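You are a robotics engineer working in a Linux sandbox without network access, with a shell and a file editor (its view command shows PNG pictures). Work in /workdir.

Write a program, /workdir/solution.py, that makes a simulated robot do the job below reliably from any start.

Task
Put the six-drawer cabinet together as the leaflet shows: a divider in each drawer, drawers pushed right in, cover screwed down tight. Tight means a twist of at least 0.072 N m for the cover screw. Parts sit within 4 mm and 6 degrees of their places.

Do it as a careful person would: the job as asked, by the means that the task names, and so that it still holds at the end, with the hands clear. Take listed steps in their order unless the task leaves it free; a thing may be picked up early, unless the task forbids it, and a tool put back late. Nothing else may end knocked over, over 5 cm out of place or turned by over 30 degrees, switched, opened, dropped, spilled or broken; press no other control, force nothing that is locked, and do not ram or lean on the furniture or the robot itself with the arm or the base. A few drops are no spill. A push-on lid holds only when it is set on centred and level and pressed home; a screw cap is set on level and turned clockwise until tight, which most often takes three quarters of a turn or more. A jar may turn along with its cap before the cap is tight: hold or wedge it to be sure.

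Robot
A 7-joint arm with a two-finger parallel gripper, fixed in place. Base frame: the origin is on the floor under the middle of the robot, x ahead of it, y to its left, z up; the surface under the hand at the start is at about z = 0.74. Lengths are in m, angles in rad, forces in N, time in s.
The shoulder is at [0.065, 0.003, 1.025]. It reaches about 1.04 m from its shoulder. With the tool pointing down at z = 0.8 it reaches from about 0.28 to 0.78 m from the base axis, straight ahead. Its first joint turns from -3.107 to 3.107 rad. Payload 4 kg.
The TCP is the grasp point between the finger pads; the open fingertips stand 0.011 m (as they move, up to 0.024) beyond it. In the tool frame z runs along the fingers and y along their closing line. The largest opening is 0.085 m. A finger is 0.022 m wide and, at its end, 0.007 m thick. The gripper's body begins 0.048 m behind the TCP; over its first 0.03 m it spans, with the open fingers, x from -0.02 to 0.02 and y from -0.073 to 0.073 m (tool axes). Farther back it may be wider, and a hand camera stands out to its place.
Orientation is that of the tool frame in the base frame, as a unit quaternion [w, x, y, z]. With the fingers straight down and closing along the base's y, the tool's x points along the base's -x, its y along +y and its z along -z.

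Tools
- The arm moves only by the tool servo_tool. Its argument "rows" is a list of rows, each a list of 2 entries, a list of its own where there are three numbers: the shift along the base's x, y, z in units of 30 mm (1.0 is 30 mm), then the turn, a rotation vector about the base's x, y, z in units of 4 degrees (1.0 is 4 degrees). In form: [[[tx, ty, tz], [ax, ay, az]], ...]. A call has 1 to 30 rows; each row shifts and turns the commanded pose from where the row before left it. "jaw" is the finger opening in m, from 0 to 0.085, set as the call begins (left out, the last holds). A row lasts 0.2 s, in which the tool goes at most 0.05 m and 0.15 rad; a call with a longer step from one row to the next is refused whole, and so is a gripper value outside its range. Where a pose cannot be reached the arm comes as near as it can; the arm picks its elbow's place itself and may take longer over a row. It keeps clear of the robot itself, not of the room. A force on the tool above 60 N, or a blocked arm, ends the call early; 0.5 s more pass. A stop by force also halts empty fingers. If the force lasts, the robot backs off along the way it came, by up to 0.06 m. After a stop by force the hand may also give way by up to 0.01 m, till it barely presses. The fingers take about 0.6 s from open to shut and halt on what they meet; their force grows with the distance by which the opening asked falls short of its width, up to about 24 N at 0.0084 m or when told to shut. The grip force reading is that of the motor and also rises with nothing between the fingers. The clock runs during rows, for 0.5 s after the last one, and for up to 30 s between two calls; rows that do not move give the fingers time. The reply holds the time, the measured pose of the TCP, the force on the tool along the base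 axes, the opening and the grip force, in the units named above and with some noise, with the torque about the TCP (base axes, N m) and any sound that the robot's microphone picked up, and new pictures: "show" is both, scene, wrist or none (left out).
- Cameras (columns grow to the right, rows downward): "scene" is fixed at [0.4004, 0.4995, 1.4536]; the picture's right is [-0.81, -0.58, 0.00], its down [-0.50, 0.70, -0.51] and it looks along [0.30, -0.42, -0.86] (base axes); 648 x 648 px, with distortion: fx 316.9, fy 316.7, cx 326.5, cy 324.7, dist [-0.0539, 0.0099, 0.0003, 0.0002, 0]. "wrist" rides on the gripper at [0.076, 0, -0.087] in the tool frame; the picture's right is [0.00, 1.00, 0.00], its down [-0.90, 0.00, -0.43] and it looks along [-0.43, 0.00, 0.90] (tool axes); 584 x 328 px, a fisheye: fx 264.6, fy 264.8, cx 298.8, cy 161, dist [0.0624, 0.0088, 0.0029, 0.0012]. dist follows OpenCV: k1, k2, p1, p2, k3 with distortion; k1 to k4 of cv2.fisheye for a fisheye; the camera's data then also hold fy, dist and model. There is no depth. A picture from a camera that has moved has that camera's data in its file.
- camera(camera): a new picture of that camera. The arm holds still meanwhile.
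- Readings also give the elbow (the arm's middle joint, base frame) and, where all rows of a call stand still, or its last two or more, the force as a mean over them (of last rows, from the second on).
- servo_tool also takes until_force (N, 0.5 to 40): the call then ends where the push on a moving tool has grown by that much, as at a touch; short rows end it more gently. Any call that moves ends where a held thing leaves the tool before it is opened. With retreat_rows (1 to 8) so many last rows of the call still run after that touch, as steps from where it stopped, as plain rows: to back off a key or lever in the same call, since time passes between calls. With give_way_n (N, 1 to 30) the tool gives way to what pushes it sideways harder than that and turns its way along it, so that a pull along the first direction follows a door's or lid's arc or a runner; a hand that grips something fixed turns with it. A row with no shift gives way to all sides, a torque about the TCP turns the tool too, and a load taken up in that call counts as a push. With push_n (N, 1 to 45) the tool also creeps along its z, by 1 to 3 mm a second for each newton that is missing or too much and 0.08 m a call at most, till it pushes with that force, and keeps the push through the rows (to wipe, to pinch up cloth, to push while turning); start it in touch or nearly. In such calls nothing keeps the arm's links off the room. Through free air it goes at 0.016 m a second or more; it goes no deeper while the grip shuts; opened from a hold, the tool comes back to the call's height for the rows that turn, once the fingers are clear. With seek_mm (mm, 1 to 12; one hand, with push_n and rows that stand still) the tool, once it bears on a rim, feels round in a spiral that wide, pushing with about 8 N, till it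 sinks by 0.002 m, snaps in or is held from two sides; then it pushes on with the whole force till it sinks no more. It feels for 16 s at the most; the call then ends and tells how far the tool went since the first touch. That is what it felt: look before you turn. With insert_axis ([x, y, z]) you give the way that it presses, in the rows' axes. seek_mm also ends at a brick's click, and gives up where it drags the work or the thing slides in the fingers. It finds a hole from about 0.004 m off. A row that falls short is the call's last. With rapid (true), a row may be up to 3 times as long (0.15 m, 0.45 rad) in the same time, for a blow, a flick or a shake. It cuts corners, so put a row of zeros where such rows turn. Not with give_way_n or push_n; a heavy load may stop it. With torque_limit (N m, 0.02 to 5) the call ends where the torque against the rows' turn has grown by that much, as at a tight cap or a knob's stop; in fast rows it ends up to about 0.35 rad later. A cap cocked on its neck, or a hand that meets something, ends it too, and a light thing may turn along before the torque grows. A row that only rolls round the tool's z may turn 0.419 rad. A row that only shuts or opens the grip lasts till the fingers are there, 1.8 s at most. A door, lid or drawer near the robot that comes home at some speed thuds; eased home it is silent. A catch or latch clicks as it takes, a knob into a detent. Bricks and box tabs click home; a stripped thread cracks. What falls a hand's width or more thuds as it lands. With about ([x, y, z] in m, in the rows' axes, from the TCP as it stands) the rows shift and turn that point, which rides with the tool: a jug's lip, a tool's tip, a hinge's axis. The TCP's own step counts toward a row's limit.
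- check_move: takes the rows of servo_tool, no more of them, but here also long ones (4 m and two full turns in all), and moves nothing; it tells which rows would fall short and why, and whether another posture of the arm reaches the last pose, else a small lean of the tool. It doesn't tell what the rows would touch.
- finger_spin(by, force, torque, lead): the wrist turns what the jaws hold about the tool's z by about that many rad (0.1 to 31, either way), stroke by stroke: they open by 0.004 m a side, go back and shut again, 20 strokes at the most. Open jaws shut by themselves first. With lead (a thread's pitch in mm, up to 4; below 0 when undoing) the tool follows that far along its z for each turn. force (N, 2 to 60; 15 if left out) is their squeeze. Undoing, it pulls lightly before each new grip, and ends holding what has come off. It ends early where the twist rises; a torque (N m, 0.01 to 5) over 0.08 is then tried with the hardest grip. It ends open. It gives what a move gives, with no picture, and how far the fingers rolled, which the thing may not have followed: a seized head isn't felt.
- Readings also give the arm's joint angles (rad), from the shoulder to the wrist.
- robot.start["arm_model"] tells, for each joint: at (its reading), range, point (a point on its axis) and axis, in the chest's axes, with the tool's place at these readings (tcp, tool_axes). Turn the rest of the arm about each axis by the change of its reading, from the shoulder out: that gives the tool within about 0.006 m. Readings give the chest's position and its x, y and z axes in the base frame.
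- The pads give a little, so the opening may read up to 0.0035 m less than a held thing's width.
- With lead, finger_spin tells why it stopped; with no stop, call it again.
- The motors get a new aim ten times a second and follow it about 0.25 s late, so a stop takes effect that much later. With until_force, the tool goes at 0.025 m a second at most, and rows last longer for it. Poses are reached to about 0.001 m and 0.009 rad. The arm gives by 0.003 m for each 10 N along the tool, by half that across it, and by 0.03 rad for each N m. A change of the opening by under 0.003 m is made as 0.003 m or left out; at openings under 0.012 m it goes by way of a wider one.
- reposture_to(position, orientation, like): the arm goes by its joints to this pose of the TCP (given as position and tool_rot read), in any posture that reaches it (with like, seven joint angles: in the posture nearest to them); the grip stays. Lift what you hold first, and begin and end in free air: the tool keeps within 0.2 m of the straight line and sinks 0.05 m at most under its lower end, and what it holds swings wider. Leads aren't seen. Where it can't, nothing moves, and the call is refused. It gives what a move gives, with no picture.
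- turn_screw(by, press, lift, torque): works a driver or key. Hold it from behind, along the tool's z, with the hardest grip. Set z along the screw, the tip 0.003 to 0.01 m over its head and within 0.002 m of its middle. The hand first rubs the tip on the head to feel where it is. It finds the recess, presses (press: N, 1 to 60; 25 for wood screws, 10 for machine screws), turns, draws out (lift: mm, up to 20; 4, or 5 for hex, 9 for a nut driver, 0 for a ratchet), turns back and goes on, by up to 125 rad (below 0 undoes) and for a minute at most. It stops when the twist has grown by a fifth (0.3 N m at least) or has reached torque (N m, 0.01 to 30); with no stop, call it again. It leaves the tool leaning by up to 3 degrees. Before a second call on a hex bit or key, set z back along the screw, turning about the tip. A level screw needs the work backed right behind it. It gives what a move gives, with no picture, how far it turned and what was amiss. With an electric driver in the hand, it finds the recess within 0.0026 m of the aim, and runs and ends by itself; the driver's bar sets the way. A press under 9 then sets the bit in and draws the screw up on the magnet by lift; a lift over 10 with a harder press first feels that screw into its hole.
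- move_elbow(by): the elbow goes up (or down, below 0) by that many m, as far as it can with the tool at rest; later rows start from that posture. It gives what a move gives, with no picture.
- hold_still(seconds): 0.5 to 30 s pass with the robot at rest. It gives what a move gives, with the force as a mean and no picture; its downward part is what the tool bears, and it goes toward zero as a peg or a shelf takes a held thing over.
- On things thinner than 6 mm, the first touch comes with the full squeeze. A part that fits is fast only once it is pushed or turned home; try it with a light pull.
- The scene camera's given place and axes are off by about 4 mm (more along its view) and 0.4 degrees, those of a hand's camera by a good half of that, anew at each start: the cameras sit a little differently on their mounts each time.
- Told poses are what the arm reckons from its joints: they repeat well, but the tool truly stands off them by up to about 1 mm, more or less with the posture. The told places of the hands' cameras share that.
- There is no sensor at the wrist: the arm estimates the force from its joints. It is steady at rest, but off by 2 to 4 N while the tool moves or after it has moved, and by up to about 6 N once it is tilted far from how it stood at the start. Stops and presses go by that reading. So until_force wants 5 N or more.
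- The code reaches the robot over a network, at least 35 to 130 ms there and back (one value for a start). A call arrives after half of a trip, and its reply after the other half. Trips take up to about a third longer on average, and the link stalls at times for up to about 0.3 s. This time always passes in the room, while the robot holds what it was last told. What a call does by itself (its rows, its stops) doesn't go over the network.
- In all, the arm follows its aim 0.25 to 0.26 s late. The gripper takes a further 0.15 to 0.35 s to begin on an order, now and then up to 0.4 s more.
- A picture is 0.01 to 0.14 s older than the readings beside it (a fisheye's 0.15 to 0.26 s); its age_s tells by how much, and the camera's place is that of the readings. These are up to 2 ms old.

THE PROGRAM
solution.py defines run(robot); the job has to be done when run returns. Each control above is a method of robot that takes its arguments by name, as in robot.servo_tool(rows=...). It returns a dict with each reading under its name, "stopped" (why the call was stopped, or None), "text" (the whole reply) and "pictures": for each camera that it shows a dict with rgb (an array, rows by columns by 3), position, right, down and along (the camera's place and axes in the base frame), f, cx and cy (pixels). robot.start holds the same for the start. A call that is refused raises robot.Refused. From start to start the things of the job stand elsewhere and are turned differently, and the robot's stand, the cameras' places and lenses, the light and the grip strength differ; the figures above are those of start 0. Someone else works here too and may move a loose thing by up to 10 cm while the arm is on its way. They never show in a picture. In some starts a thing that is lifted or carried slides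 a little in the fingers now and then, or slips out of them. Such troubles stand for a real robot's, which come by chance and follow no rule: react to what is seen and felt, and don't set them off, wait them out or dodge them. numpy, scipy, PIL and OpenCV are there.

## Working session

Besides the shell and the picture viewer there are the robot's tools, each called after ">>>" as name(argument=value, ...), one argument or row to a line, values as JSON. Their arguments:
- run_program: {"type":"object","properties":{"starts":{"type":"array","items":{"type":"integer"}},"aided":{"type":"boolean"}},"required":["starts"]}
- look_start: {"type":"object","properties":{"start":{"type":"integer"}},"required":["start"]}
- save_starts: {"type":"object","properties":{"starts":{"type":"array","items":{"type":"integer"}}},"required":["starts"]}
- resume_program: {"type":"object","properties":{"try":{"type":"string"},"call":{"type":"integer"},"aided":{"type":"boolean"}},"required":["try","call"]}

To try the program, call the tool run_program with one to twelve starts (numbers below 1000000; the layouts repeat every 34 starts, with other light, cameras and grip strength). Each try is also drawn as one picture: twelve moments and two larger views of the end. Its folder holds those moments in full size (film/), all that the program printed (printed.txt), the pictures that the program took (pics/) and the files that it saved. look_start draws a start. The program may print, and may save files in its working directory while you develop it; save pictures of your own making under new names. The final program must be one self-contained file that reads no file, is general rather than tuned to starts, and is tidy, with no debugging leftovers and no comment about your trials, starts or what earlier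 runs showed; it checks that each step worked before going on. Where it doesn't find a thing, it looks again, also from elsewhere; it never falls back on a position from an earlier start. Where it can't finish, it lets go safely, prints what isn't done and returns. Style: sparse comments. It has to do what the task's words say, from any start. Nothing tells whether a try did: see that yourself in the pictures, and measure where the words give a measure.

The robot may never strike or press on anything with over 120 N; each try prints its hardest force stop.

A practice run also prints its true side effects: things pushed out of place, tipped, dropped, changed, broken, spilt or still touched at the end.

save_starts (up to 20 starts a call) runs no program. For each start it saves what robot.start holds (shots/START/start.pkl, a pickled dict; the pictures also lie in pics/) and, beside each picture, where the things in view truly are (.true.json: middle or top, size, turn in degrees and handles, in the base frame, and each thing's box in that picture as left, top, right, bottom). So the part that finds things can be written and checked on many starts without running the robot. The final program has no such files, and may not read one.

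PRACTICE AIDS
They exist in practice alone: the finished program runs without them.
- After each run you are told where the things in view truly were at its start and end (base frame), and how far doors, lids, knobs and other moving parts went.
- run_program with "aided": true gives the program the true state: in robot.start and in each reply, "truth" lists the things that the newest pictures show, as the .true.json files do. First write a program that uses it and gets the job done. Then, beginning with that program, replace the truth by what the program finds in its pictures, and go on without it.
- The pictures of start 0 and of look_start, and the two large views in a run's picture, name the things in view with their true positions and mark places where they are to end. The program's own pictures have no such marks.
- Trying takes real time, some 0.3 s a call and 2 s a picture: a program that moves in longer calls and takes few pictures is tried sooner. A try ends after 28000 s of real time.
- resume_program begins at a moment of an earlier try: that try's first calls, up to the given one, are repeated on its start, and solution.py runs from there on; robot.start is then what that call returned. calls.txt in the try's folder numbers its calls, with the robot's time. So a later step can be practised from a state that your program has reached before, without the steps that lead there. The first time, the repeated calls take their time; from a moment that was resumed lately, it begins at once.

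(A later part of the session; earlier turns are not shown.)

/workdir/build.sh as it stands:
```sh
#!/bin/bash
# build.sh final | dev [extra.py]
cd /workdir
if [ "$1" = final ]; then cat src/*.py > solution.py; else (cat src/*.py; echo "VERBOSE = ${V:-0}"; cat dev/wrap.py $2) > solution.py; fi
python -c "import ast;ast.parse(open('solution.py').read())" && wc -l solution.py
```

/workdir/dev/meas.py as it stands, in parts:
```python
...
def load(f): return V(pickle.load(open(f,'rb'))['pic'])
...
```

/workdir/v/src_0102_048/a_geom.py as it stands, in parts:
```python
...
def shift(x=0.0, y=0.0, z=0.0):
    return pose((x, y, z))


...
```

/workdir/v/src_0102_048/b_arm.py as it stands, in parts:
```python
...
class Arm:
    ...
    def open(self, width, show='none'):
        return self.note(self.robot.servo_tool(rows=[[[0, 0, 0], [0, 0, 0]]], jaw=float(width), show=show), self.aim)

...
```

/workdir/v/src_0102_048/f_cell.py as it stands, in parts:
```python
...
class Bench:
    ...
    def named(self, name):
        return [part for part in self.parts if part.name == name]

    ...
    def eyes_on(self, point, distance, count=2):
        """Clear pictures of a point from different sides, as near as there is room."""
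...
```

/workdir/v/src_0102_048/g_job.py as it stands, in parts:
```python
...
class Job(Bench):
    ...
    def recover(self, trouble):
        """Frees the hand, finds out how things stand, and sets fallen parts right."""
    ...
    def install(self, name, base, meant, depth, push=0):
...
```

```bash
cd /workdir; ./build.sh final; cp solution.py v/final_049.py; md5sum solution.py; df -h . | tail -1; du -sh runs
```

```text
2146 solution.py
dfe4104db9a82877373861b6cf22385c  solution.py
/dev/vda        252G  5.4G   76G   7% /
3.6G	runs
```

>>> run_program(
  starts=[35,36,40,41,42,43,44,49,50,51],
)

```text
start 35: the program ran to its end; ended at 1933 s after 605 calls; force stops 0; side effects: none; picture: runs/049_start35/film.png
truly, at the start (base frame, m): cabinet frame middle [0.571, -0.048, 0.786], turned 87.0 degrees; cabinet back panel middle [0.5, -0.283, 0.78], turned -92.0 degrees; cabinet shelf middle [0.632, -0.304, 0.758], turned -58.0 degrees; blue plastic drawer middle [0.42, 0.225, 0.756], turned -84.0 degrees; white divider middle [0.378, 0.138, 0.758], turned -92.0 degrees; blue plastic drawer middle [0.418, 0.411, 0.756], turned -57.0 degrees; white divider middle [0.412, 0.137, 0.758], turned -92.0 degrees; blue plastic drawer middle [0.572, 0.297, 0.756], turned -96.0 degrees; white divider middle [0.446, 0.136, 0.758], turned -92.0 degrees; yellow plastic drawer middle [0.403, 0.301, 0.756], turned -92.0 degrees; white divider middle [0.48, 0.135, 0.758], turned -92.0 degrees; yellow plastic drawer middle [0.569, 0.218, 0.756], turned -90.0 degrees; white divider middle [0.514, 0.134, 0.758], turned -92.0 degrees; yellow plastic drawer middle [0.597, 0.446, 0.756], turned 100.0 degrees; white divider middle [0.548, 0.133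, 0.758], turned -92.0 degrees; cabinet cover middle [0.377, -0.164, 0.762], turned -107.0 degrees
truly, at the end (base frame, m): cabinet frame middle [0.57, -0.049, 0.786], turned 88.0 degrees; cabinet back panel middle [0.451, -0.007, 0.742], turned -76.0 degrees; cabinet shelf middle [0.572, -0.048, 0.808], turned -92.0 degrees; blue plastic drawer middle [0.578, 0.007, 0.772], turned 89.0 degrees; blue plastic drawer middle [0.574, -0.105, 0.772], turned 88.0 degrees; blue plastic drawer middle [0.576, -0.049, 0.772], turned 88.0 degrees; yellow plastic drawer middle [0.582, -0.049, 0.81], turned 88.0 degrees; yellow plastic drawer middle [0.574, -0.105, 0.81], turned 89.0 degrees; yellow plastic drawer middle [0.578, 0.009, 0.81], turned 88.0 degrees; cabinet cover middle [0.571, -0.048, 0.848], turned -92.0 degrees; cover screw middle [0.567, -0.143, 0.827], turned -45.0 degrees; slotted divider block middle [0.483, 0.136, 0.747], turned -92.0 degrees; leaflet middle [0.85, -0.002, 0.873], turned -94.0 degrees; slotted panel block middle [0.5, -0.283, 0.75], turned -92.0 degrees
The cabinet is assembled.

start 36: the program ran to its end; ended at 1597 s after 501 calls; force stops 0; side effects: none; picture: runs/049_start36/film.png
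truly, at the start (base frame, m): cabinet frame middle [0.597, 0.009, 0.786], turned -152.0 degrees; cabinet back panel middle [0.536, -0.246, 0.78], turned -91.0 degrees; cabinet shelf middle [0.646, -0.247, 0.758], turned -85.0 degrees; blue plastic drawer middle [0.438, 0.269, 0.756], turned 105.0 degrees; white divider middle [0.425, 0.173, 0.758], turned -88.0 degrees; blue plastic drawer middle [0.441, 0.497, 0.756], turned 170.0 degrees; white divider middle [0.459, 0.175, 0.758], turned -88.0 degrees; blue plastic drawer middle [0.704, 0.366, 0.756], turned -91.0 degrees; white divider middle [0.493, 0.176, 0.758], turned -88.0 degrees; yellow plastic drawer middle [0.487, 0.358, 0.756], turned -82.0 degrees; white divider middle [0.527, 0.178, 0.758], turned -88.0 degrees; yellow plastic drawer middle [0.697, 0.28, 0.756], turned -92.0 degrees; white divider middle [0.561, 0.179, 0.758], turned -88.0 degrees; yellow plastic drawer middle [0.617, 0.483, 0.756], turned -70.0 degrees; white divider middle [0.595, 0.18, 0.758], turned -88.0 degrees; cabinet cover middle [0.432, -0.259, 0.762], turned -86.0 degrees
truly, at the end (base frame, m): cabinet frame middle [0.598, 0.009, 0.786], turned -152.0 degrees; cabinet shelf middle [0.597, 0.011, 0.808], turned -152.0 degrees; blue plastic drawer middle [0.646, 0.042, 0.772], turned -152.0 degrees; blue plastic drawer middle [0.545, -0.012, 0.772], turned -152.0 degrees; blue plastic drawer middle [0.596, 0.015, 0.772], turned -152.0 degrees; yellow plastic drawer middle [0.646, 0.042, 0.81], turned -152.0 degrees; yellow plastic drawer middle [0.595, 0.015, 0.81], turned -152.0 degrees; yellow plastic drawer middle [0.546, -0.012, 0.81], turned -152.0 degrees; cabinet cover middle [0.598, 0.009, 0.848], turned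 28.0 degrees; cover screw middle [0.681, 0.053, 0.827], turned -163.0 degrees; slotted divider block middle [0.531, 0.178, 0.747], turned -88.0 degrees; slotted panel block middle [0.537, -0.246, 0.75], turned -91.0 degrees; leaflet middle [0.894, 0.044, 0.873], turned -96.0 degrees
The cabinet is assembled.

start 40: the program ran to its end; ended at 2119 s after 665 calls; force stops 0; side effects: none; picture: runs/049_start40/film.png
truly, at the start (base frame, m): cabinet frame middle [0.632, 0.012, 0.786], turned -10.0 degrees; cabinet back panel middle [0.601, -0.246, 0.78], turned -87.0 degrees; cabinet shelf middle [0.733, -0.202, 0.758], turned -72.0 degrees; blue plastic drawer middle [0.5, 0.267, 0.756], turned -84.0 degrees; white divider middle [0.466, 0.186, 0.758], turned -90.0 degrees; blue plastic drawer middle [0.491, 0.503, 0.756], turned 115.0 degrees; white divider middle [0.5, 0.186, 0.758], turned -90.0 degrees; blue plastic drawer middle [0.652, 0.348, 0.756], turned -91.0 degrees; white divider middle [0.534, 0.186, 0.758], turned -90.0 degrees; yellow plastic drawer middle [0.501, 0.383, 0.756], turned -77.0 degrees; white divider middle [0.568, 0.186, 0.758], turned -90.0 degrees; yellow plastic drawer middle [0.731, 0.273, 0.756], turned -88.0 degrees; white divider middle [0.602, 0.186, 0.758], turned -90.0 degrees; yellow plastic drawer middle [0.736, 0.477, 0.756], turned -167.0 degrees; white divider middle [0.636, 0.186, 0.758], turned -90.0 degrees; cabinet cover middle [0.487, -0.245, 0.762], turned -91.0 degrees
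truly, at the end (base frame, m): cabinet frame middle [0.632, 0.012, 0.786], turned -10.0 degrees; cabinet shelf middle [0.632, 0.01, 0.808], turned -10.0 degrees; blue plastic drawer middle [0.575, 0.015, 0.772], turned -10.0 degrees; blue plastic drawer middle [0.687, -0.004, 0.772], turned -10.0 degrees; blue plastic drawer middle [0.632, 0.005, 0.772], turned -10.0 degrees; yellow plastic drawer middle [0.631, 0.005, 0.81], turned -10.0 degrees; yellow plastic drawer middle [0.574, 0.015, 0.81], turned -10.0 degrees; yellow plastic drawer middle [0.687, -0.004, 0.81], turned -10.0 degrees; cabinet cover middle [0.632, 0.013, 0.848], turned -10.0 degrees; cover screw middle [0.725, -0.004, 0.827], turned -98.0 degrees; slotted divider block middle [0.571, 0.186, 0.747], turned -90.0 degrees; slotted panel block middle [0.601, -0.246, 0.75], turned -87.0 degrees
The cabinet is assembled.

start 41: the program ran to its end; ended at 1753 s after 554 calls; force stops 0; side effects: none; picture: runs/049_start41/film.png
truly, at the start (base frame, m): cabinet frame middle [0.557, -0.12, 0.786], turned 9.0 degrees; cabinet back panel middle [0.529, -0.376, 0.78], turned -87.0 degrees; cabinet shelf middle [0.655, -0.374, 0.758], turned -88.0 degrees; blue plastic drawer middle [0.47, 0.171, 0.756], turned -87.0 degrees; white divider middle [0.419, 0.037, 0.758], turned -75.0 degrees; blue plastic drawer middle [0.428, 0.407, 0.756], turned -46.0 degrees; white divider middle [0.451, 0.046, 0.758], turned -75.0 degrees; blue plastic drawer middle [0.622, 0.256, 0.756], turned -99.0 degrees; white divider middle [0.484, 0.055, 0.758], turned -75.0 degrees; yellow plastic drawer middle [0.471, 0.287, 0.756], turned -79.0 degrees; white divider middle [0.517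, 0.064, 0.758], turned -75.0 degrees; yellow plastic drawer middle [0.619, 0.168, 0.756], turned -90.0 degrees; white divider middle [0.55, 0.073, 0.758], turned -75.0 degrees; yellow plastic drawer middle [0.666, 0.395, 0.756], turned -115.0 degrees; white divider middle [0.583, 0.082, 0.758], turned -75.0 degrees; cabinet cover middle [0.429, -0.309, 0.762], turned -88.0 degrees
truly, at the end (base frame, m): cabinet frame middle [0.557, -0.119, 0.786], turned 9.0 degrees; cabinet back panel middle [0.55, -0.068, 0.791], turned 9.0 degrees; cabinet shelf middle [0.558, -0.122, 0.808], turned -171.0 degrees; blue plastic drawer middle [0.559, -0.126, 0.772], turned 9.0 degrees; blue plastic drawer middle [0.503, -0.134, 0.772], turned 9.0 degrees; blue plastic drawer middle [0.615, -0.117, 0.772], turned 9.0 degrees; yellow plastic drawer middle [0.56, -0.126, 0.81], turned 9.0 degrees; yellow plastic drawer middle [0.503, -0.134, 0.81], turned 9.0 degrees; yellow plastic drawer middle [0.615, -0.117, 0.81], turned 9.0 degrees; cabinet cover middle [0.558, -0.119, 0.848], turned 9.0 degrees; cover screw middle [0.65, -0.105, 0.827], turned -71.0 degrees; cover screw middle [0.464, -0.134, 0.827], turned -9.0 degrees; slotted divider block middle [0.52, 0.065, 0.747], turned -75.0 degrees
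The cabinet is assembled.

start 42: the program ran to its end; ended at 1701 s after 514 calls; force stops 0; side effects: none; picture: runs/049_start42/film.png
truly, at the start (base frame, m): cabinet frame middle [0.572, 0.062, 0.786], turned 103.0 degrees; cabinet back panel middle [0.613, -0.172, 0.78], turned -80.0 degrees; cabinet shelf middle [0.752, -0.039, 0.758], turned 69.0 degrees; blue plastic drawer middle [0.517, 0.321, 0.756], turned -89.0 degrees; white divider middle [0.486, 0.236, 0.758], turned -93.0 degrees; blue plastic drawer middle [0.478, 0.487, 0.756], turned -101.0 degrees; white divider middle [0.52, 0.234, 0.758], turned -93.0 degrees; blue plastic drawer middle [0.64, 0.405, 0.756], turned -89.0 degrees; white divider middle [0.554, 0.232, 0.758], turned -93.0 degrees; yellow plastic drawer middle [0.509, 0.401, 0.756], turned -90.0 degrees; white divider middle [0.588, 0.23, 0.758], turned -93.0 degrees; yellow plastic drawer middle [0.686, 0.326, 0.756], turned -84.0 degrees; white divider middle [0.622, 0.228, 0.758], turned -93.0 degrees; yellow plastic drawer middle [0.621, 0.513, 0.756], turned -73.0 degrees; white divider middle [0.656, 0.227, 0.758], turned -93.0 degrees; cabinet cover middle [0.487, -0.202, 0.762], turned -82.0 degrees
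truly, at the end (base frame, m): cabinet frame middle [0.573, 0.062, 0.786], turned 103.0 degrees; cabinet back panel middle [0.522, 0.05, 0.791], turned -77.0 degrees; cabinet cover middle [0.573, 0.062, 0.848], turned -77.0 degrees; cover screw middle [0.551, 0.153, 0.827], turned 20.0 degrees; slotted panel block middle [0.613, -0.172, 0.75], turned -80.0 degrees; slotted divider block middle [0.592, 0.23, 0.747], turned -93.0 degrees
The cabinet is assembled.

start 43: the program ran to its end; ended at 2028 s after 601 calls; force stops 0; side effects: none; picture: runs/049_start43/film.png
truly, at the start (base frame, m): cabinet frame middle [0.586, 0.078, 0.786], turned -26.0 degrees; cabinet back panel middle [0.608, -0.224, 0.78], turned -80.0 degrees; cabinet shelf middle [0.78, -0.186, 0.758], turned -100.0 degrees; blue plastic drawer middle [0.485, 0.326, 0.756], turned -93.0 degrees; white divider middle [0.486, 0.229, 0.758], turned -90.0 degrees; blue plastic drawer middle [0.501, 0.571, 0.756], turned -156.0 degrees; white divider middle [0.52, 0.229, 0.758], turned -90.0 degrees; blue plastic drawer middle [0.654, 0.405, 0.756], turned -76.0 degrees; white divider middle [0.554, 0.229, 0.758], turned -90.0 degrees; yellow plastic drawer middle [0.472, 0.43, 0.756], turned -105.0 degrees; white divider middle [0.588, 0.23, 0.758], turned -90.0 degrees; yellow plastic drawer middle [0.692, 0.316, 0.756], turned -93.0 degrees; white divider middle [0.622, 0.23, 0.758], turned -90.0 degrees; yellow plastic drawer middle [0.709, 0.558, 0.756], turned -35.0 degrees; white divider middle [0.656, 0.23, 0.758], turned -90.0 degrees; cabinet cover middle [0.476, -0.144, 0.762], turned -89.0 degrees
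truly, at the end (base frame, m): cabinet frame middle [0.586, 0.078, 0.786], turned -26.0 degrees; cabinet back panel middle [0.609, 0.124, 0.791], turned -26.0 degrees; yellow plastic drawer middle [0.584, 0.072, 0.81], turned -26.0 degrees; yellow plastic drawer middle [0.533, 0.097, 0.81], turned -26.0 degrees; yellow plastic drawer middle [0.636, 0.046, 0.81], turned -26.0 degrees; cabinet cover middle [0.587, 0.078, 0.848], turned -26.0 degrees; cover screw middle [0.502, 0.119, 0.827], turned -6.0 degrees; cover screw middle [0.67, 0.036, 0.827], turned -101.0 degrees; slotted panel block middle [0.608, -0.224, 0.75], turned -80.0 degrees; slotted divider block middle [0.591, 0.229, 0.747], turned -90.0 degrees
The cabinet is assembled.

start 44: the program ran to its end; ended at 2194 s after 639 calls; force stops 0; side effects: none; picture: runs/049_start44/film.png
truly, at the start (base frame, m): cabinet frame middle [0.455, 0.031, 0.786], turned 9.0 degrees; cabinet back panel middle [0.62, -0.253, 0.78], turned -79.0 degrees; cabinet shelf middle [0.683, -0.02, 0.758], turned 178.0 degrees; blue plastic drawer middle [0.488, 0.257, 0.756], turned -87.0 degrees; white divider middle [0.414, 0.153, 0.758], turned -83.0 degrees; blue plastic drawer middle [0.473, 0.468, 0.756], turned -10.0 degrees; white divider middle [0.447, 0.157, 0.758], turned -83.0 degrees; blue plastic drawer middle [0.685, 0.371, 0.756], turned -79.0 degrees; white divider middle [0.481, 0.161, 0.758], turned -83.0 degrees; yellow plastic drawer middle [0.526, 0.34, 0.756], turned -90.0 degrees; white divider middle [0.515, 0.165, 0.758], turned -83.0 degrees; yellow plastic drawer middle [0.619, 0.268, 0.756], turned -90.0 degrees; white divider middle [0.548, 0.17, 0.758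], turned -83.0 degrees; yellow plastic drawer middle [0.642, 0.49, 0.756], turned 95.0 degrees; white divider middle [0.582, 0.174, 0.758], turned -83.0 degrees; cabinet cover middle [0.428, -0.168, 0.762], turned -88.0 degrees
truly, at the end (base frame, m): cabinet frame middle [0.455, 0.032, 0.786], turned 9.0 degrees; cabinet back panel middle [0.447, 0.083, 0.791], turned 9.0 degrees; yellow plastic drawer middle [0.456, 0.025, 0.81], turned 9.0 degrees; yellow plastic drawer middle [0.4, 0.017, 0.81], turned 9.0 degrees; yellow plastic drawer middle [0.512, 0.034, 0.81], turned 9.0 degrees; cabinet cover middle [0.455, 0.032, 0.848], turned 9.0 degrees; cover screw middle [0.362, 0.017, 0.827], turned -28.0 degrees; slotted divider block middle [0.516, 0.166, 0.747], turned -83.0 degrees; slotted panel block middle [0.619, -0.253, 0.75], turned -78.0 degrees; leaflet middle [0.892, 0.051, 0.873], turned -92.0 degrees
The cabinet is assembled.

start 49: the program ran to its end; ended at 1764 s after 556 calls; force stops 0; side effects: none; picture: runs/049_start49/film.png
truly, at the start (base frame, m): cabinet frame middle [0.543, 0.024, 0.786], turned 4.0 degrees; cabinet back panel middle [0.545, -0.249, 0.78], turned -95.0 degrees; cabinet shelf middle [0.67, -0.173, 0.758], turned 115.0 degrees; blue plastic drawer middle [0.471, 0.281, 0.756], turned -91.0 degrees; white divider middle [0.46, 0.161, 0.758], turned -83.0 degrees; blue plastic drawer middle [0.51, 0.494, 0.756], turned -171.0 degrees; white divider middle [0.493, 0.165, 0.758], turned -83.0 degrees; blue plastic drawer middle [0.687, 0.356, 0.756], turned -85.0 degrees; white divider middle [0.527, 0.169, 0.758], turned -83.0 degrees; yellow plastic drawer middle [0.419, 0.361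, 0.756], turned -103.0 degrees; white divider middle [0.561, 0.174, 0.758], turned -83.0 degrees; yellow plastic drawer middle [0.601, 0.267, 0.756], turned -89.0 degrees; white divider middle [0.594, 0.178, 0.758], turned -83.0 degrees; yellow plastic drawer middle [0.697, 0.459, 0.756], turned -104.0 degrees; white divider middle [0.628, 0.182, 0.758], turned -83.0 degrees; cabinet cover middle [0.425, -0.192, 0.762], turned 83.0 degrees
truly, at the end (base frame, m): cabinet frame middle [0.544, 0.024, 0.786], turned 4.0 degrees; cabinet back panel middle [0.541, 0.075, 0.791], turned 4.0 degrees; cabinet cover middle [0.544, 0.024, 0.848], turned -177.0 degrees; slotted divider block middle [0.564, 0.174, 0.747], turned -83.0 degrees; slotted panel block middle [0.546, -0.249, 0.75], turned -96.0 degrees
The cabinet is assembled.

start 50: the program ran to its end; ended at 1915 s after 575 calls; force stops 0; side effects: none; picture: runs/049_start50/film.png
truly, at the start (base frame, m): cabinet frame middle [0.559, 0.103, 0.786], turned 56.0 degrees; cabinet back panel middle [0.635, -0.127, 0.78], turned -95.0 degrees; cabinet shelf middle [0.788, -0.185, 0.758], turned 0.0 degrees; blue plastic drawer middle [0.459, 0.368, 0.756], turned -90.0 degrees; white divider middle [0.457, 0.278, 0.758], turned -86.0 degrees; blue plastic drawer middle [0.447, 0.542, 0.756], turned -105.0 degrees; white divider middle [0.491, 0.281, 0.758], turned -86.0 degrees; blue plastic drawer middle [0.654, 0.48, 0.756], turned -99.0 degrees; white divider middle [0.525, 0.283, 0.758], turned -86.0 degrees; yellow plastic drawer middle [0.515, 0.446, 0.756], turned -88.0 degrees; white divider middle [0.559, 0.286, 0.758], turned -86.0 degrees; yellow plastic drawer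 middle [0.682, 0.391, 0.756], turned -95.0 degrees; white divider middle [0.593, 0.289, 0.758], turned -86.0 degrees; yellow plastic drawer middle [0.642, 0.602, 0.756], turned -163.0 degrees; white divider middle [0.627, 0.291, 0.758], turned -86.0 degrees; cabinet cover middle [0.448, -0.145, 0.762], turned -87.0 degrees
truly, at the end (base frame, m): cabinet frame middle [0.559, 0.103, 0.786], turned 56.0 degrees; cabinet back panel middle [0.516, 0.132, 0.791], turned 56.0 degrees; yellow plastic drawer middle [0.533, 0.052, 0.81], turned 56.0 degrees; yellow plastic drawer middle [0.565, 0.1, 0.81], turned 56.0 degrees; yellow plastic drawer middle [0.597, 0.147, 0.81], turned 56.0 degrees; cabinet cover middle [0.559, 0.104, 0.848], turned 56.0 degrees; cover screw middle [0.611, 0.181, 0.827], turned -146.0 degrees; slotted panel block middle [0.635, -0.127, 0.75], turned -95.0 degrees; slotted divider block middle [0.561, 0.286, 0.747], turned -86.0 degrees
The cabinet is assembled.

start 51: the program ran to its end; ended at 1621 s after 511 calls; force stops 0; side effects: none; picture: runs/049_start51/film.png
truly, at the start (base frame, m): cabinet frame middle [0.693, 0.012, 0.786], turned -131.0 degrees; cabinet back panel middle [0.606, -0.223, 0.78], turned -69.0 degrees; cabinet shelf middle [0.786, -0.258, 0.758], turned -76.0 degrees; blue plastic drawer middle [0.498, 0.268, 0.756], turned -94.0 degrees; white divider middle [0.47, 0.183, 0.758], turned -89.0 degrees; blue plastic drawer middle [0.527, 0.466, 0.756], turned 143.0 degrees; white divider middle [0.504, 0.184, 0.758], turned -89.0 degrees; blue plastic drawer middle [0.655, 0.339, 0.756], turned -86.0 degrees; white divider middle [0.538, 0.184, 0.758], turned -89.0 degrees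; yellow plastic drawer middle [0.499, 0.349, 0.756], turned -86.0 degrees; white divider middle [0.572, 0.185, 0.758], turned -89.0 degrees; yellow plastic drawer middle [0.648, 0.264, 0.756], turned -94.0 degrees; white divider middle [0.606, 0.186, 0.758], turned -89.0 degrees; yellow plastic drawer middle [0.728, 0.462, 0.756], turned 68.0 degrees; white divider middle [0.64, 0.186, 0.758], turned -89.0 degrees; cabinet cover middle [0.476, -0.063, 0.762], turned 85.0 degrees
truly, at the end (base frame, m): cabinet frame middle [0.68, 0.002, 0.786], turned -131.0 degrees; cabinet shelf middle [0.678, 0.003, 0.808], turned -131.0 degrees; blue plastic drawer middle [0.675, 0.006, 0.772], turned -131.0 degrees; blue plastic drawer middle [0.637, -0.037, 0.772], turned -131.0 degrees; blue plastic drawer middle [0.712, 0.049, 0.772], turned -131.0 degrees; yellow plastic drawer middle [0.675, 0.006, 0.81], turned -131.0 degrees; yellow plastic drawer middle [0.712, 0.049, 0.81], turned -131.0 degrees; yellow plastic drawer middle [0.637, -0.037, 0.81], turned -132.0 degrees; cabinet cover middle [0.68, 0.002, 0.848], turned -131.0 degrees; cover screw middle [0.618, -0.069, 0.827], turned -18.0 degrees; cover screw middle [0.741, 0.072, 0.827], turned -49.0 degrees; slotted divider block middle [0.575, 0.185, 0.747], turned -89.0 degrees; slotted panel block middle [0.606, -0.223, 0.75], turned -69.0 degrees
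The cabinet is assembled.
```

View /workdir/runs/049_start35/film.png

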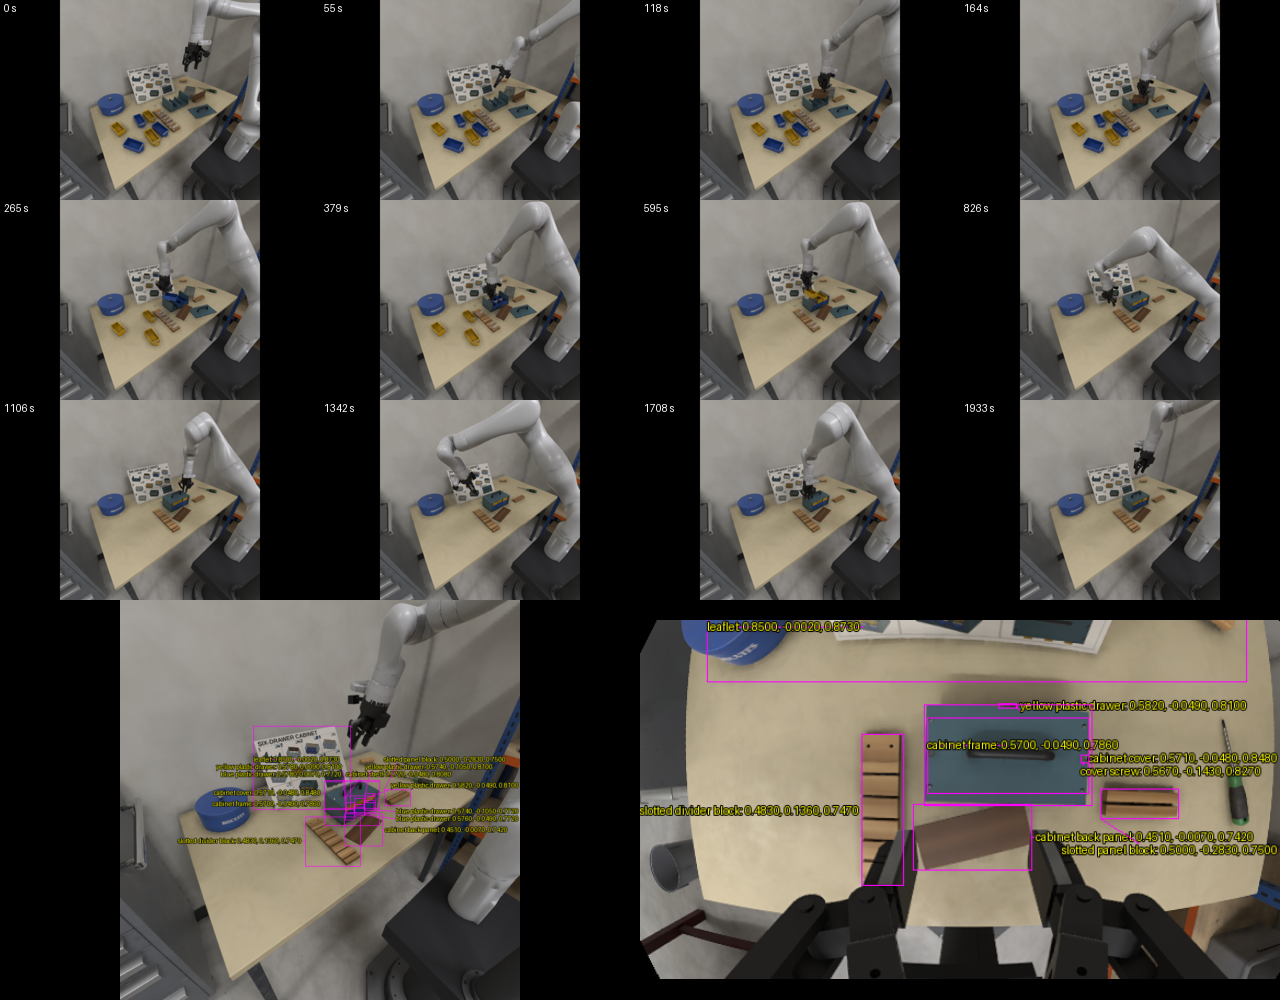

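```bash
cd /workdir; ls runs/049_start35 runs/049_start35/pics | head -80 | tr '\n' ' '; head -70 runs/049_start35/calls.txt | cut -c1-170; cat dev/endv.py
```

```text
runs/049_start35: calls.txt film film.png pics printed.txt solution.py  runs/049_start35/pics: 000_scene.json 000_scene.png 000_wrist.json 000_wrist.png 003_wrist.json 003_wrist.png 004_wrist.json 004_wrist.png 005_wrist.json 005_wrist.png 007_wrist.json 007_wrist.png 008_wrist.json 008_wrist.png 009_wrist.json 009_wrist.png 011_wrist.json 011_wrist.png 012_wrist.json 012_wrist.png 013_wrist.json 013_wrist.png 015_wrist.json 015_wrist.png 016_wrist.json 016_wrist.png 018_wrist.json 018_wrist.png 019_wrist.json 019_wrist.png 021_wrist.json 021_wrist.png 024_wrist.json 024_wrist.png 025_wrist.json 025_wrist.png 029_wrist.json 029_wrist.png 032_wrist.json 032_wrist.png 036_wrist.json 036_wrist.png 038_wrist.json 038_wrist.png 040_wrist.json 040_wrist.png 043_wrist.json 043_wrist.png 046_wrist.json 046_wrist.png 049_wrist.json 049_wrist.png 050_wrist.json 050_wrist.png 057_wrist.json 057_wrist.png 059_wrist.json 059_wrist.png 062_wrist.json 062_wrist.png 063_wrist.json 063_wrist.png 076_wrist.json 076_wrist.png 078_wrist.json 078_wrist.png 080_wrist.json 080_wrist.png 082_wrist.json 082_wrist.png 085_wrist.json 1 7.9 s reposture_to
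2 9.1 s servo_tool
3 11.3 s servo_tool
4 13.7 s servo_tool
5 16.0 s servo_tool
6 18.2 s servo_tool
7 20.3 s servo_tool
8 22.5 s servo_tool
9 24.6 s servo_tool
10 26.6 s servo_tool
11 28.6 s servo_tool
12 46.4 s servo_tool
13 50.4 s servo_tool
14 55.1 s servo_tool
15 59.1 s servo_tool
16 71.5 s servo_tool
17 75.1 s servo_tool
18 78.5 s servo_tool
19 85.2 s servo_tool
20 87.8 s servo_tool
21 94.5 s servo_tool
22 95.9 s servo_tool
23 97.6 s servo_tool
24 99.6 s servo_tool
25 100.8 s servo_tool
26 102.4 s servo_tool
27 105.8 s servo_tool
28 108.3 s servo_tool
29 109.2 s servo_tool
30 110.8 s servo_tool
31 111.8 s servo_tool
32 115.0 s servo_tool
33 116.0 s servo_tool
34 118.0 s servo_tool
35 119.2 s servo_tool
36 121.7 s servo_tool
37 122.6 s servo_tool
38 123.4 s servo_tool
39 124.3 s servo_tool
40 125.1 s servo_tool
41 126.7 s servo_tool
42 127.7 s servo_tool
43 130.8 s servo_tool
44 131.8 s servo_tool
45 133.8 s servo_tool
46 135.1 s servo_tool
47 137.6 s servo_tool
48 138.5 s servo_tool
49 139.3 s servo_tool
50 140.1 s servo_tool
51 140.9 s servo_tool
52 141.7 s servo_tool
53 142.5 s servo_tool
54 143.4 s servo_tool
55 144.2 s servo_tool
56 145.0 s servo_tool
57 146.6 s servo_tool
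58 147.6 s servo_tool
59 150.7 s servo_tool
60 151.7 s servo_tool
61 153.8 s servo_tool
62 155.1 s servo_tool
63 157.6 s servo_tool
64 158.5 s servo_tool
65 160.1 s servo_tool
66 161.1 s servo_tool
67 164.3 s servo_tool
68 165.3 s servo_tool
69 166.5 s servo_tool
70 168.4 s servo_tool
import sys,glob,cv2,numpy as np,re
rows=[]
for run in sys.argv[1:]:
  for d in sorted(glob.glob('runs/'+run)):
    calls=[l.split() for l in open(d+'/calls.txt')]
    spins=[(int(c[0]),float(c[1])) for c in calls if c[3]=='finger_spin']
    print(d,'spins',[(a,round(b-float(calls[a-2][1]))) for a,b in spins],'repost',sum(c[3]=='reposture_to' for c in calls))
    pics=sorted(glob.glob(d+'/pics/*_wrist.png'),key=lambda p:int(re.findall(r'(\d+)_wrist',p)[0]))
    f=cv2.imread(sorted(glob.glob(d+'/film/*.png'))[-1])
    row=[cv2.resize(f[200:500,150:600],(492,328))]+[cv2.imread(p)[:,100:500] for p in pics[-2:]]
    rows.append(np.hstack(row))
cv2.imwrite('v/a.png',np.vstack(rows))
```

```bash
cd /workdir; sed -n 70,100p runs/049_start35/calls.txt | tr '\n' ';'; ls runs/049_start35/film; python - <<'E'
import cv2,glob,numpy as np,re,json
P=sorted(glob.glob('runs/049_start35/pics/*_wrist.png'),key=lambda p:int(re.findall(r'(\d+)_wrist',p)[0]))
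P=[p for p in P if 24<=int(re.findall(r'(\d+)_wrist',p)[0])<=86][:18]
ims=[]
for p in P:
    im=cv2.imread(p); j=json.load(open(p[:-3]+'json'))
    cv2.putText(im,p[-13:-10]+' z%.3f'%j['position'][2],(5,20),0,0.7,(0,255,255),2); ims.append(im)
while len(ims)%3: ims.append(0*ims[0])
cv2.imwrite('v/a.png',np.vstack([np.hstack(ims[i:i+3]) for i in range(0,len(ims),3)]))
E
```

```text
70 168.4 s servo_tool;71 174.0 s servo_tool;72 175.3 s servo_tool;73 177.3 s servo_tool;74 178.5 s servo_tool;75 180.4 s servo_tool;76 187.0 s servo_tool;77 188.3 s servo_tool;78 191.8 s servo_tool;79 193.0 s servo_tool;80 194.6 s servo_tool;81 195.6 s servo_tool;82 197.9 s servo_tool;83 198.9 s servo_tool;84 200.7 s servo_tool;85 201.9 s servo_tool;86 203.7 s servo_tool;87 209.0 s servo_tool;88 210.3 s servo_tool;89 212.3 s servo_tool;90 213.6 s servo_tool;91 215.5 s servo_tool;92 222.1 s servo_tool;93 224.1 s servo_tool;94 227.8 s servo_tool;95 229.0 s servo_tool;96 229.9 s servo_tool;97 230.7 s servo_tool;98 231.5 s servo_tool;99 233.1 s servo_tool;100 234.1 s servo_tool;00_0s.png
01_55s.png
02_118s.png
03_164s.png
04_265s.png
05_379s.png
06_595s.png
07_826s.png
08_1106s.png
09_1342s.png
10_1708s.png
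11_1933s.png
```

View /workdir/v/a.png

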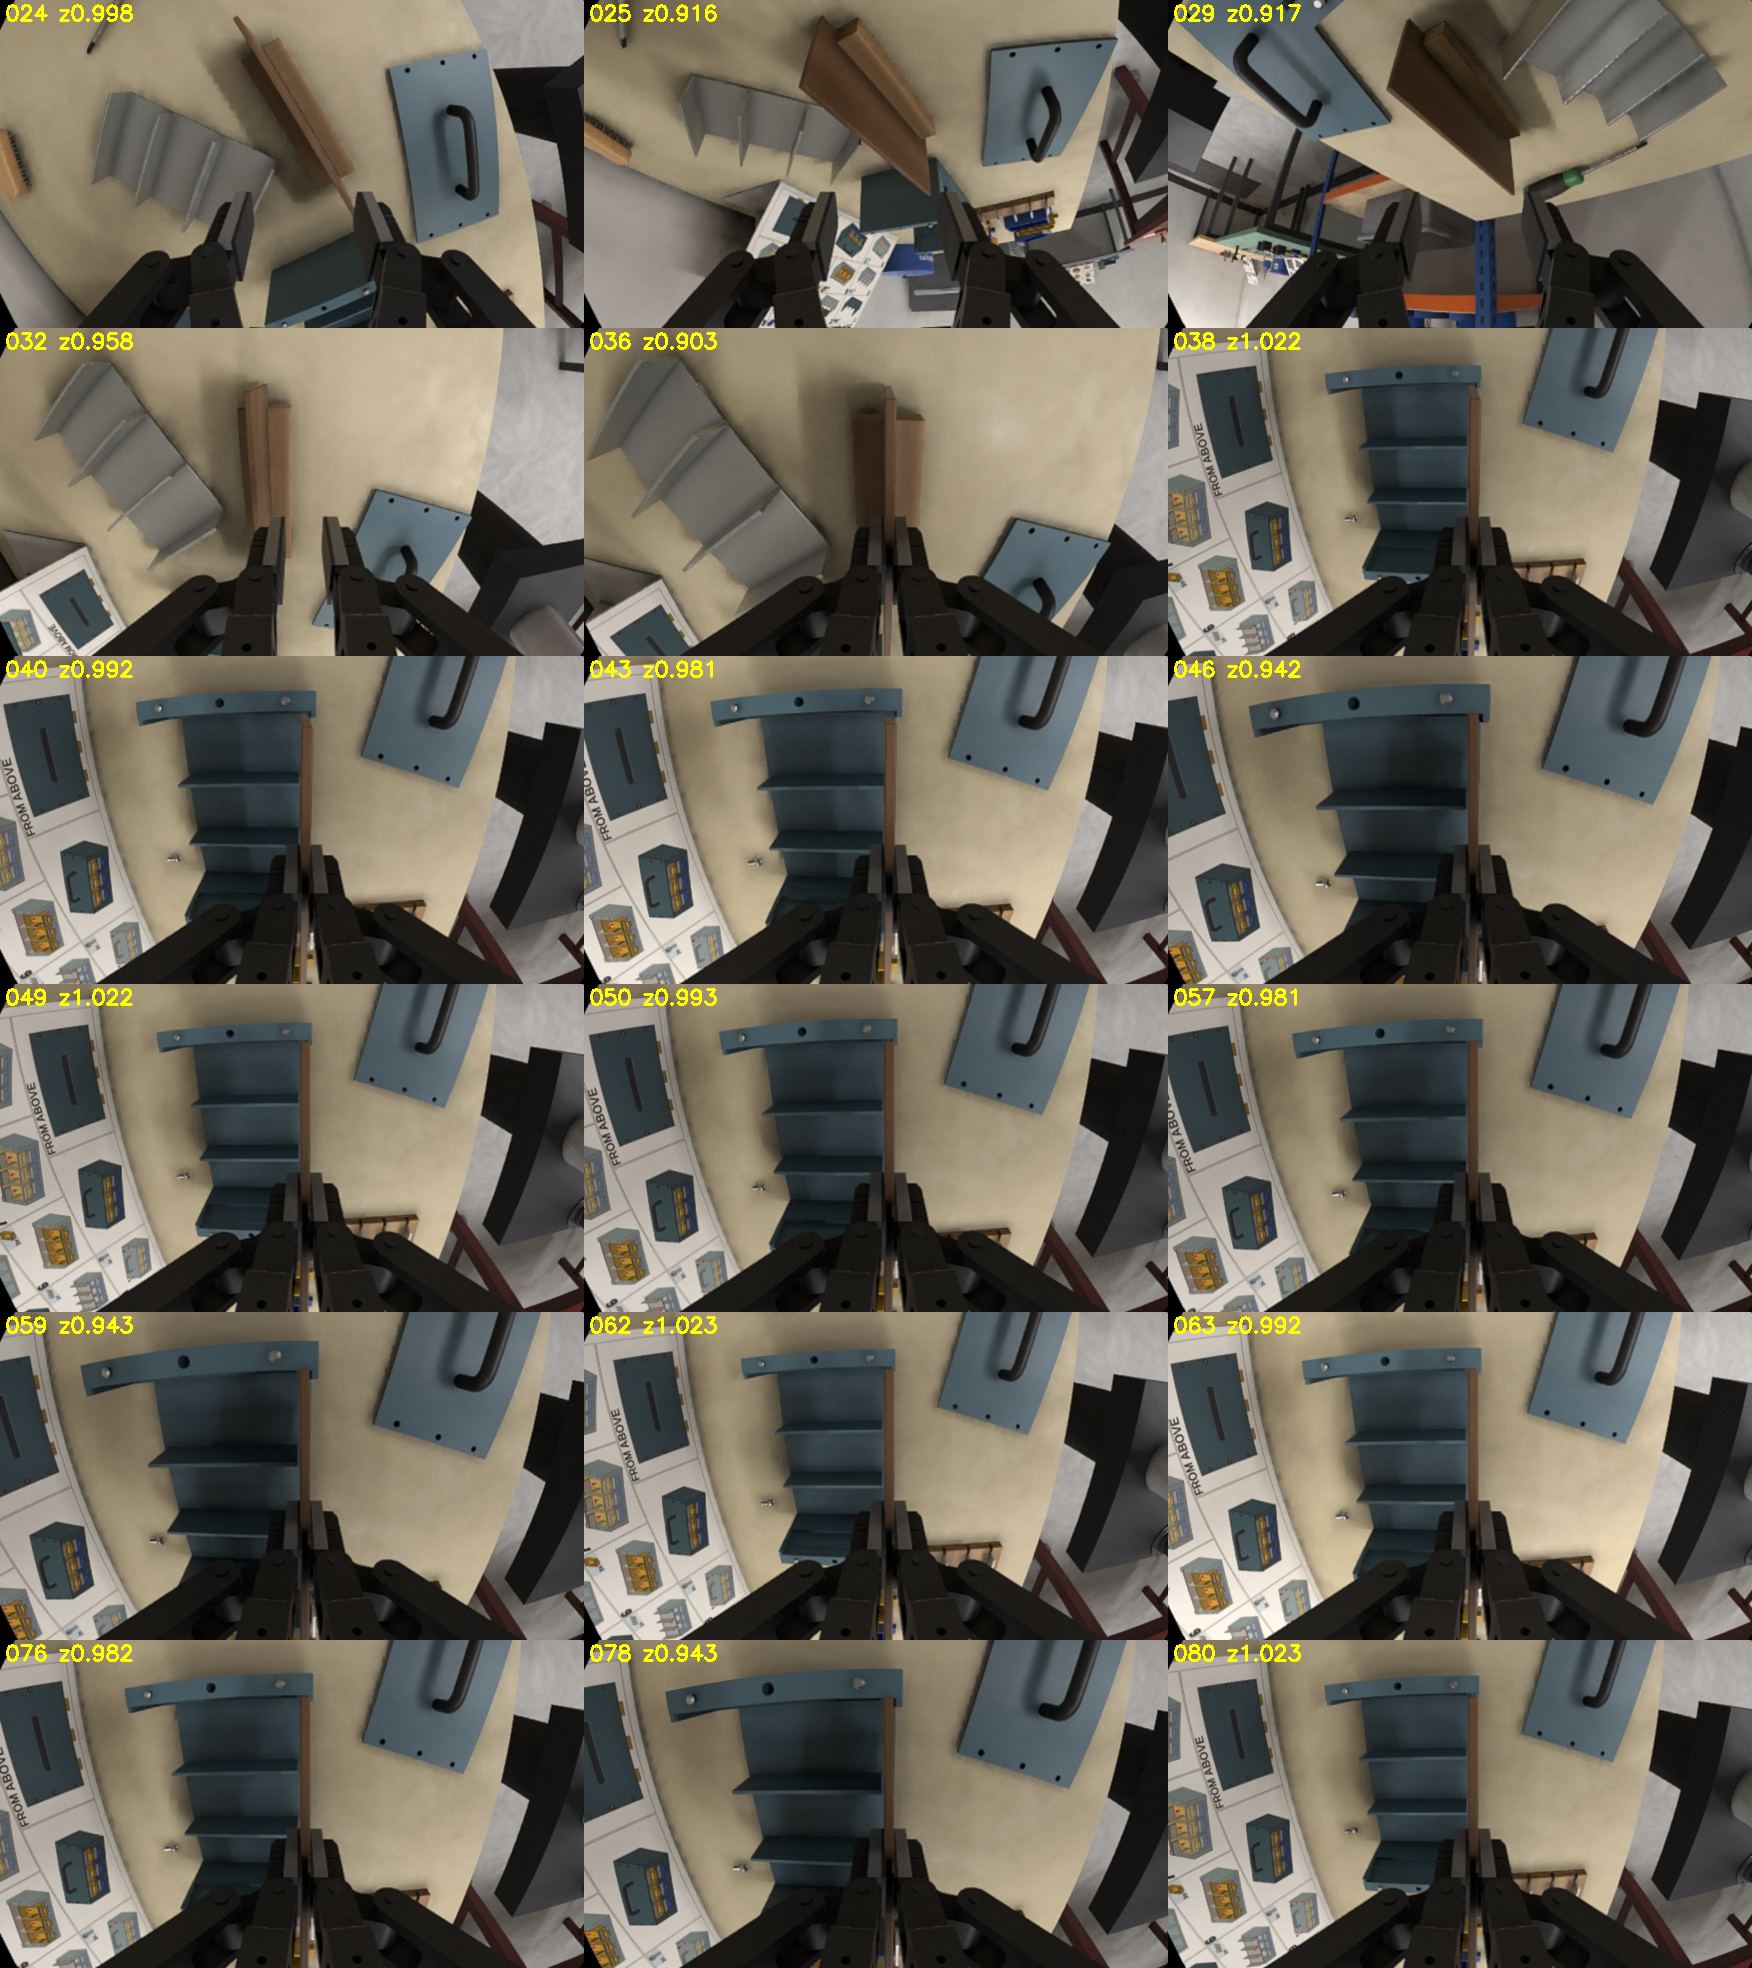

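```bash
cd /workdir; cat > dev/pv.py <<'E'
# pv.py run a b [cols] [scale] : wrist pictures by number -> v/a.png
import cv2,glob,numpy as np,re,json,sys
n=lambda p:int(re.findall(r'(\d+)_wrist',p)[0])
P=[p for p in sorted(glob.glob('runs/%s/pics/*_wrist.png'%sys.argv[1]),key=n) if int(sys.argv[2])<=n(p)<=int(sys.argv[3])][:24]
c=int(sys.argv[4]) if len(sys.argv)>4 else 3; s=float(sys.argv[5]) if len(sys.argv)>5 else 1
ims=[]
for p in P:
    im=cv2.resize(cv2.imread(p),None,fx=s,fy=s,interpolation=cv2.INTER_AREA if s<1 else cv2.INTER_CUBIC); j=json.load(open(p[:-3]+'json'))
    cv2.putText(im,'%d z%.3f'%(n(p),j['position'][2]),(5,20),0,0.6,(0,255,255),2); ims.append(im)
while len(ims)%c: ims.append(0*ims[0])
cv2.imwrite('v/a.png',np.vstack([np.hstack(ims[i:i+c]) for i in range(0,len(ims),c)]))
E
python dev/pv.py 049_start35 82 128 3 0.9
```

```text
(no output)
```

View /workdir/v/a.png

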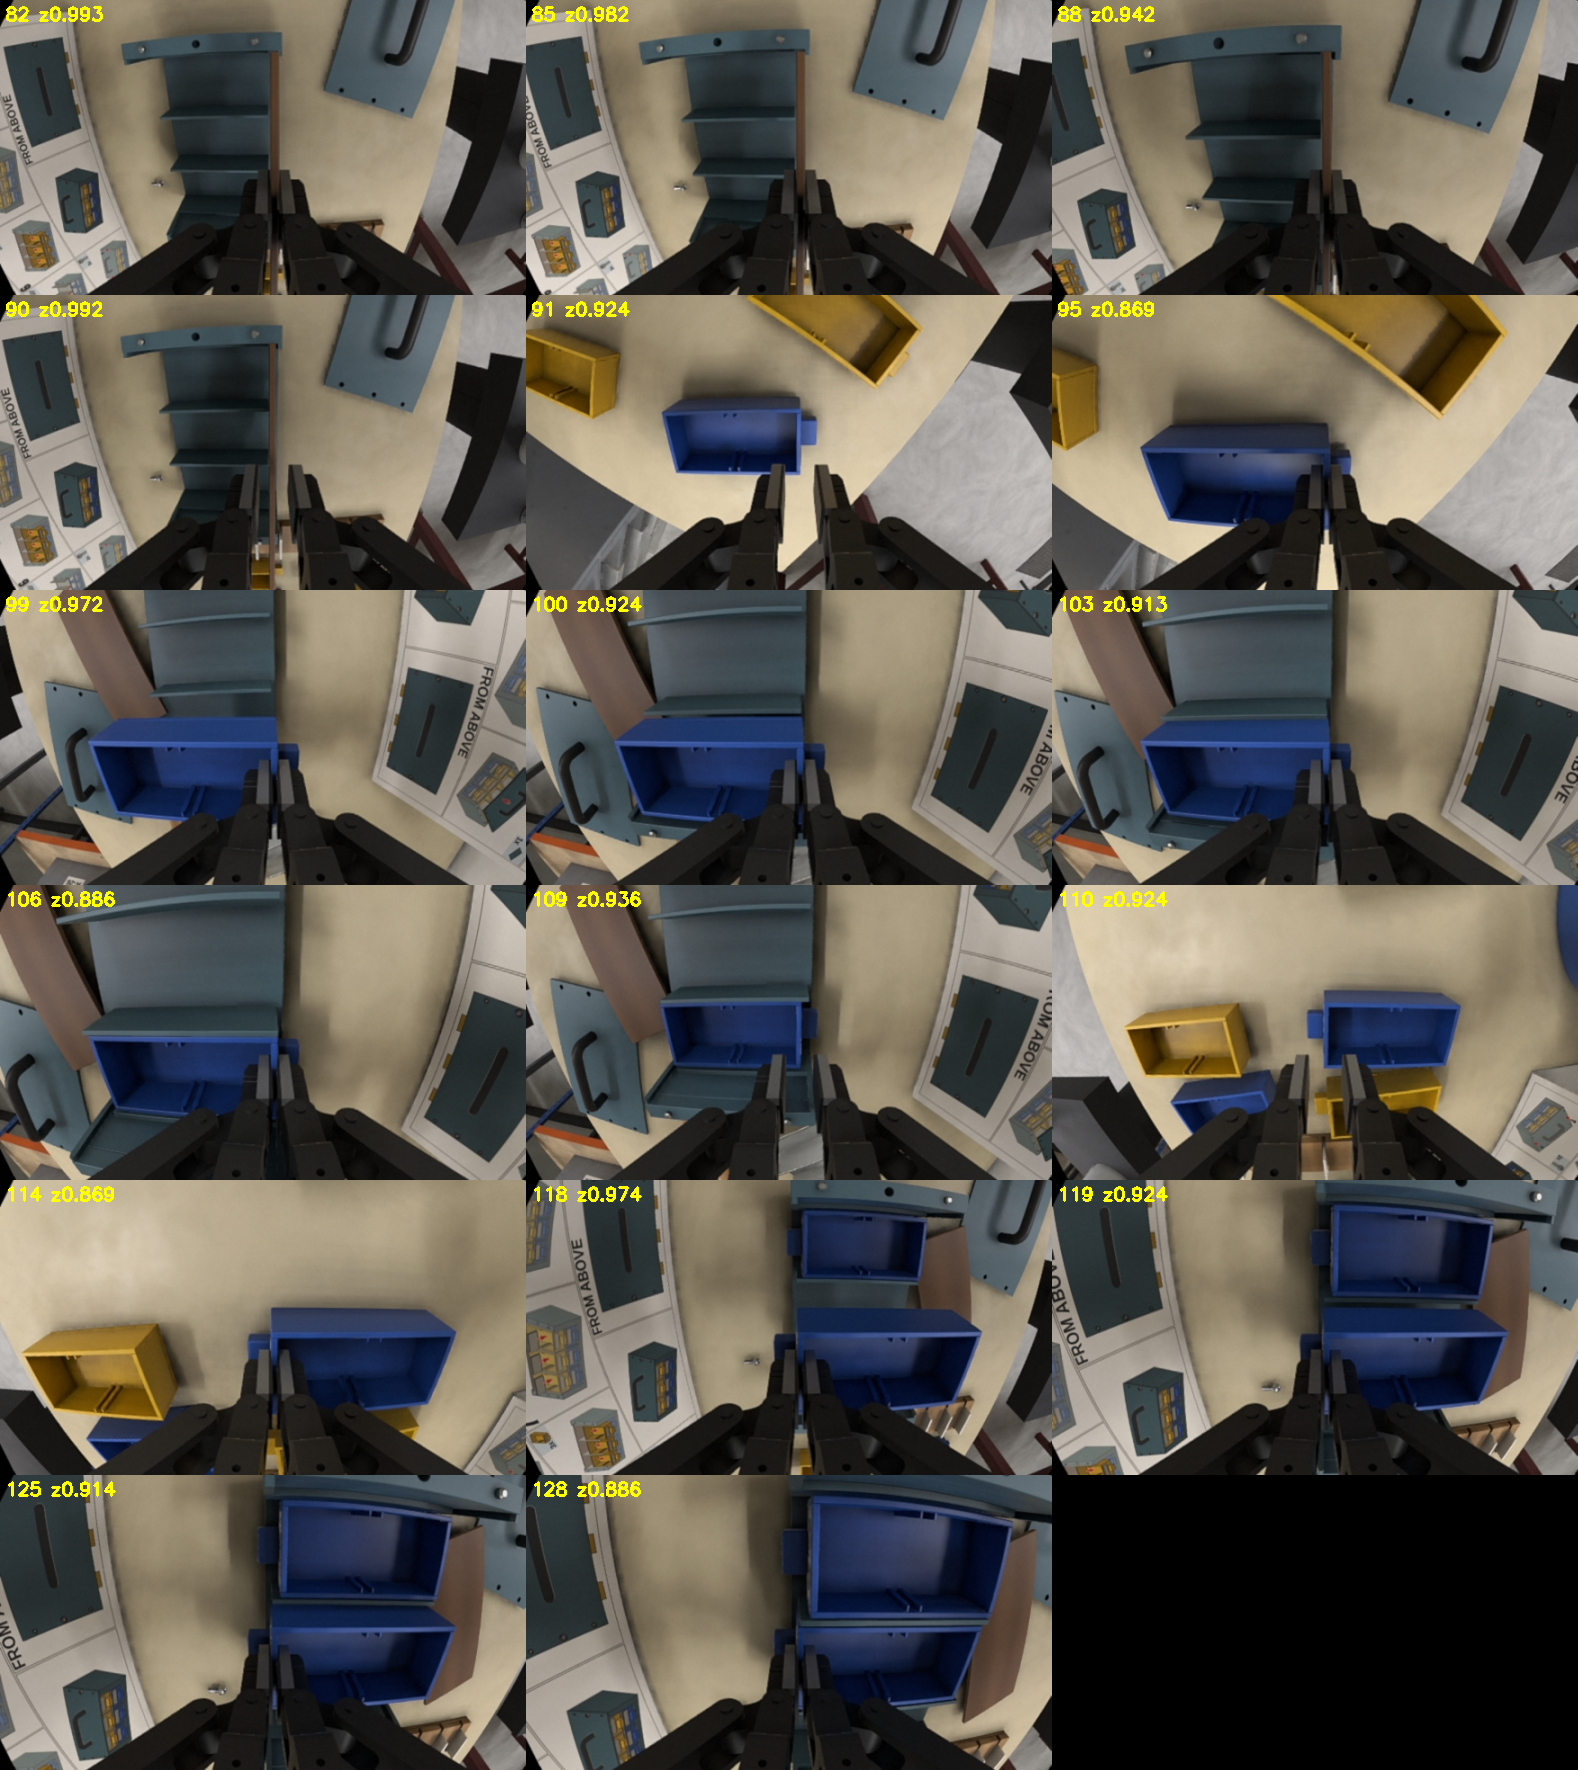

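```bash
cd /workdir; cat > dev/m18.py <<'E'
def MAIN(robot):
    J = Job(robot); J.recover(None)
    J.install('back panel', J.frame, shift(0, 0.0515, 0.0156), 0.0724)
    J.eyes_on(J.named('back panel')[0].centre, 0.22, 3)
E
V=1 ./build.sh dev dev/m18.py
```

```text
2301 solution.py
```

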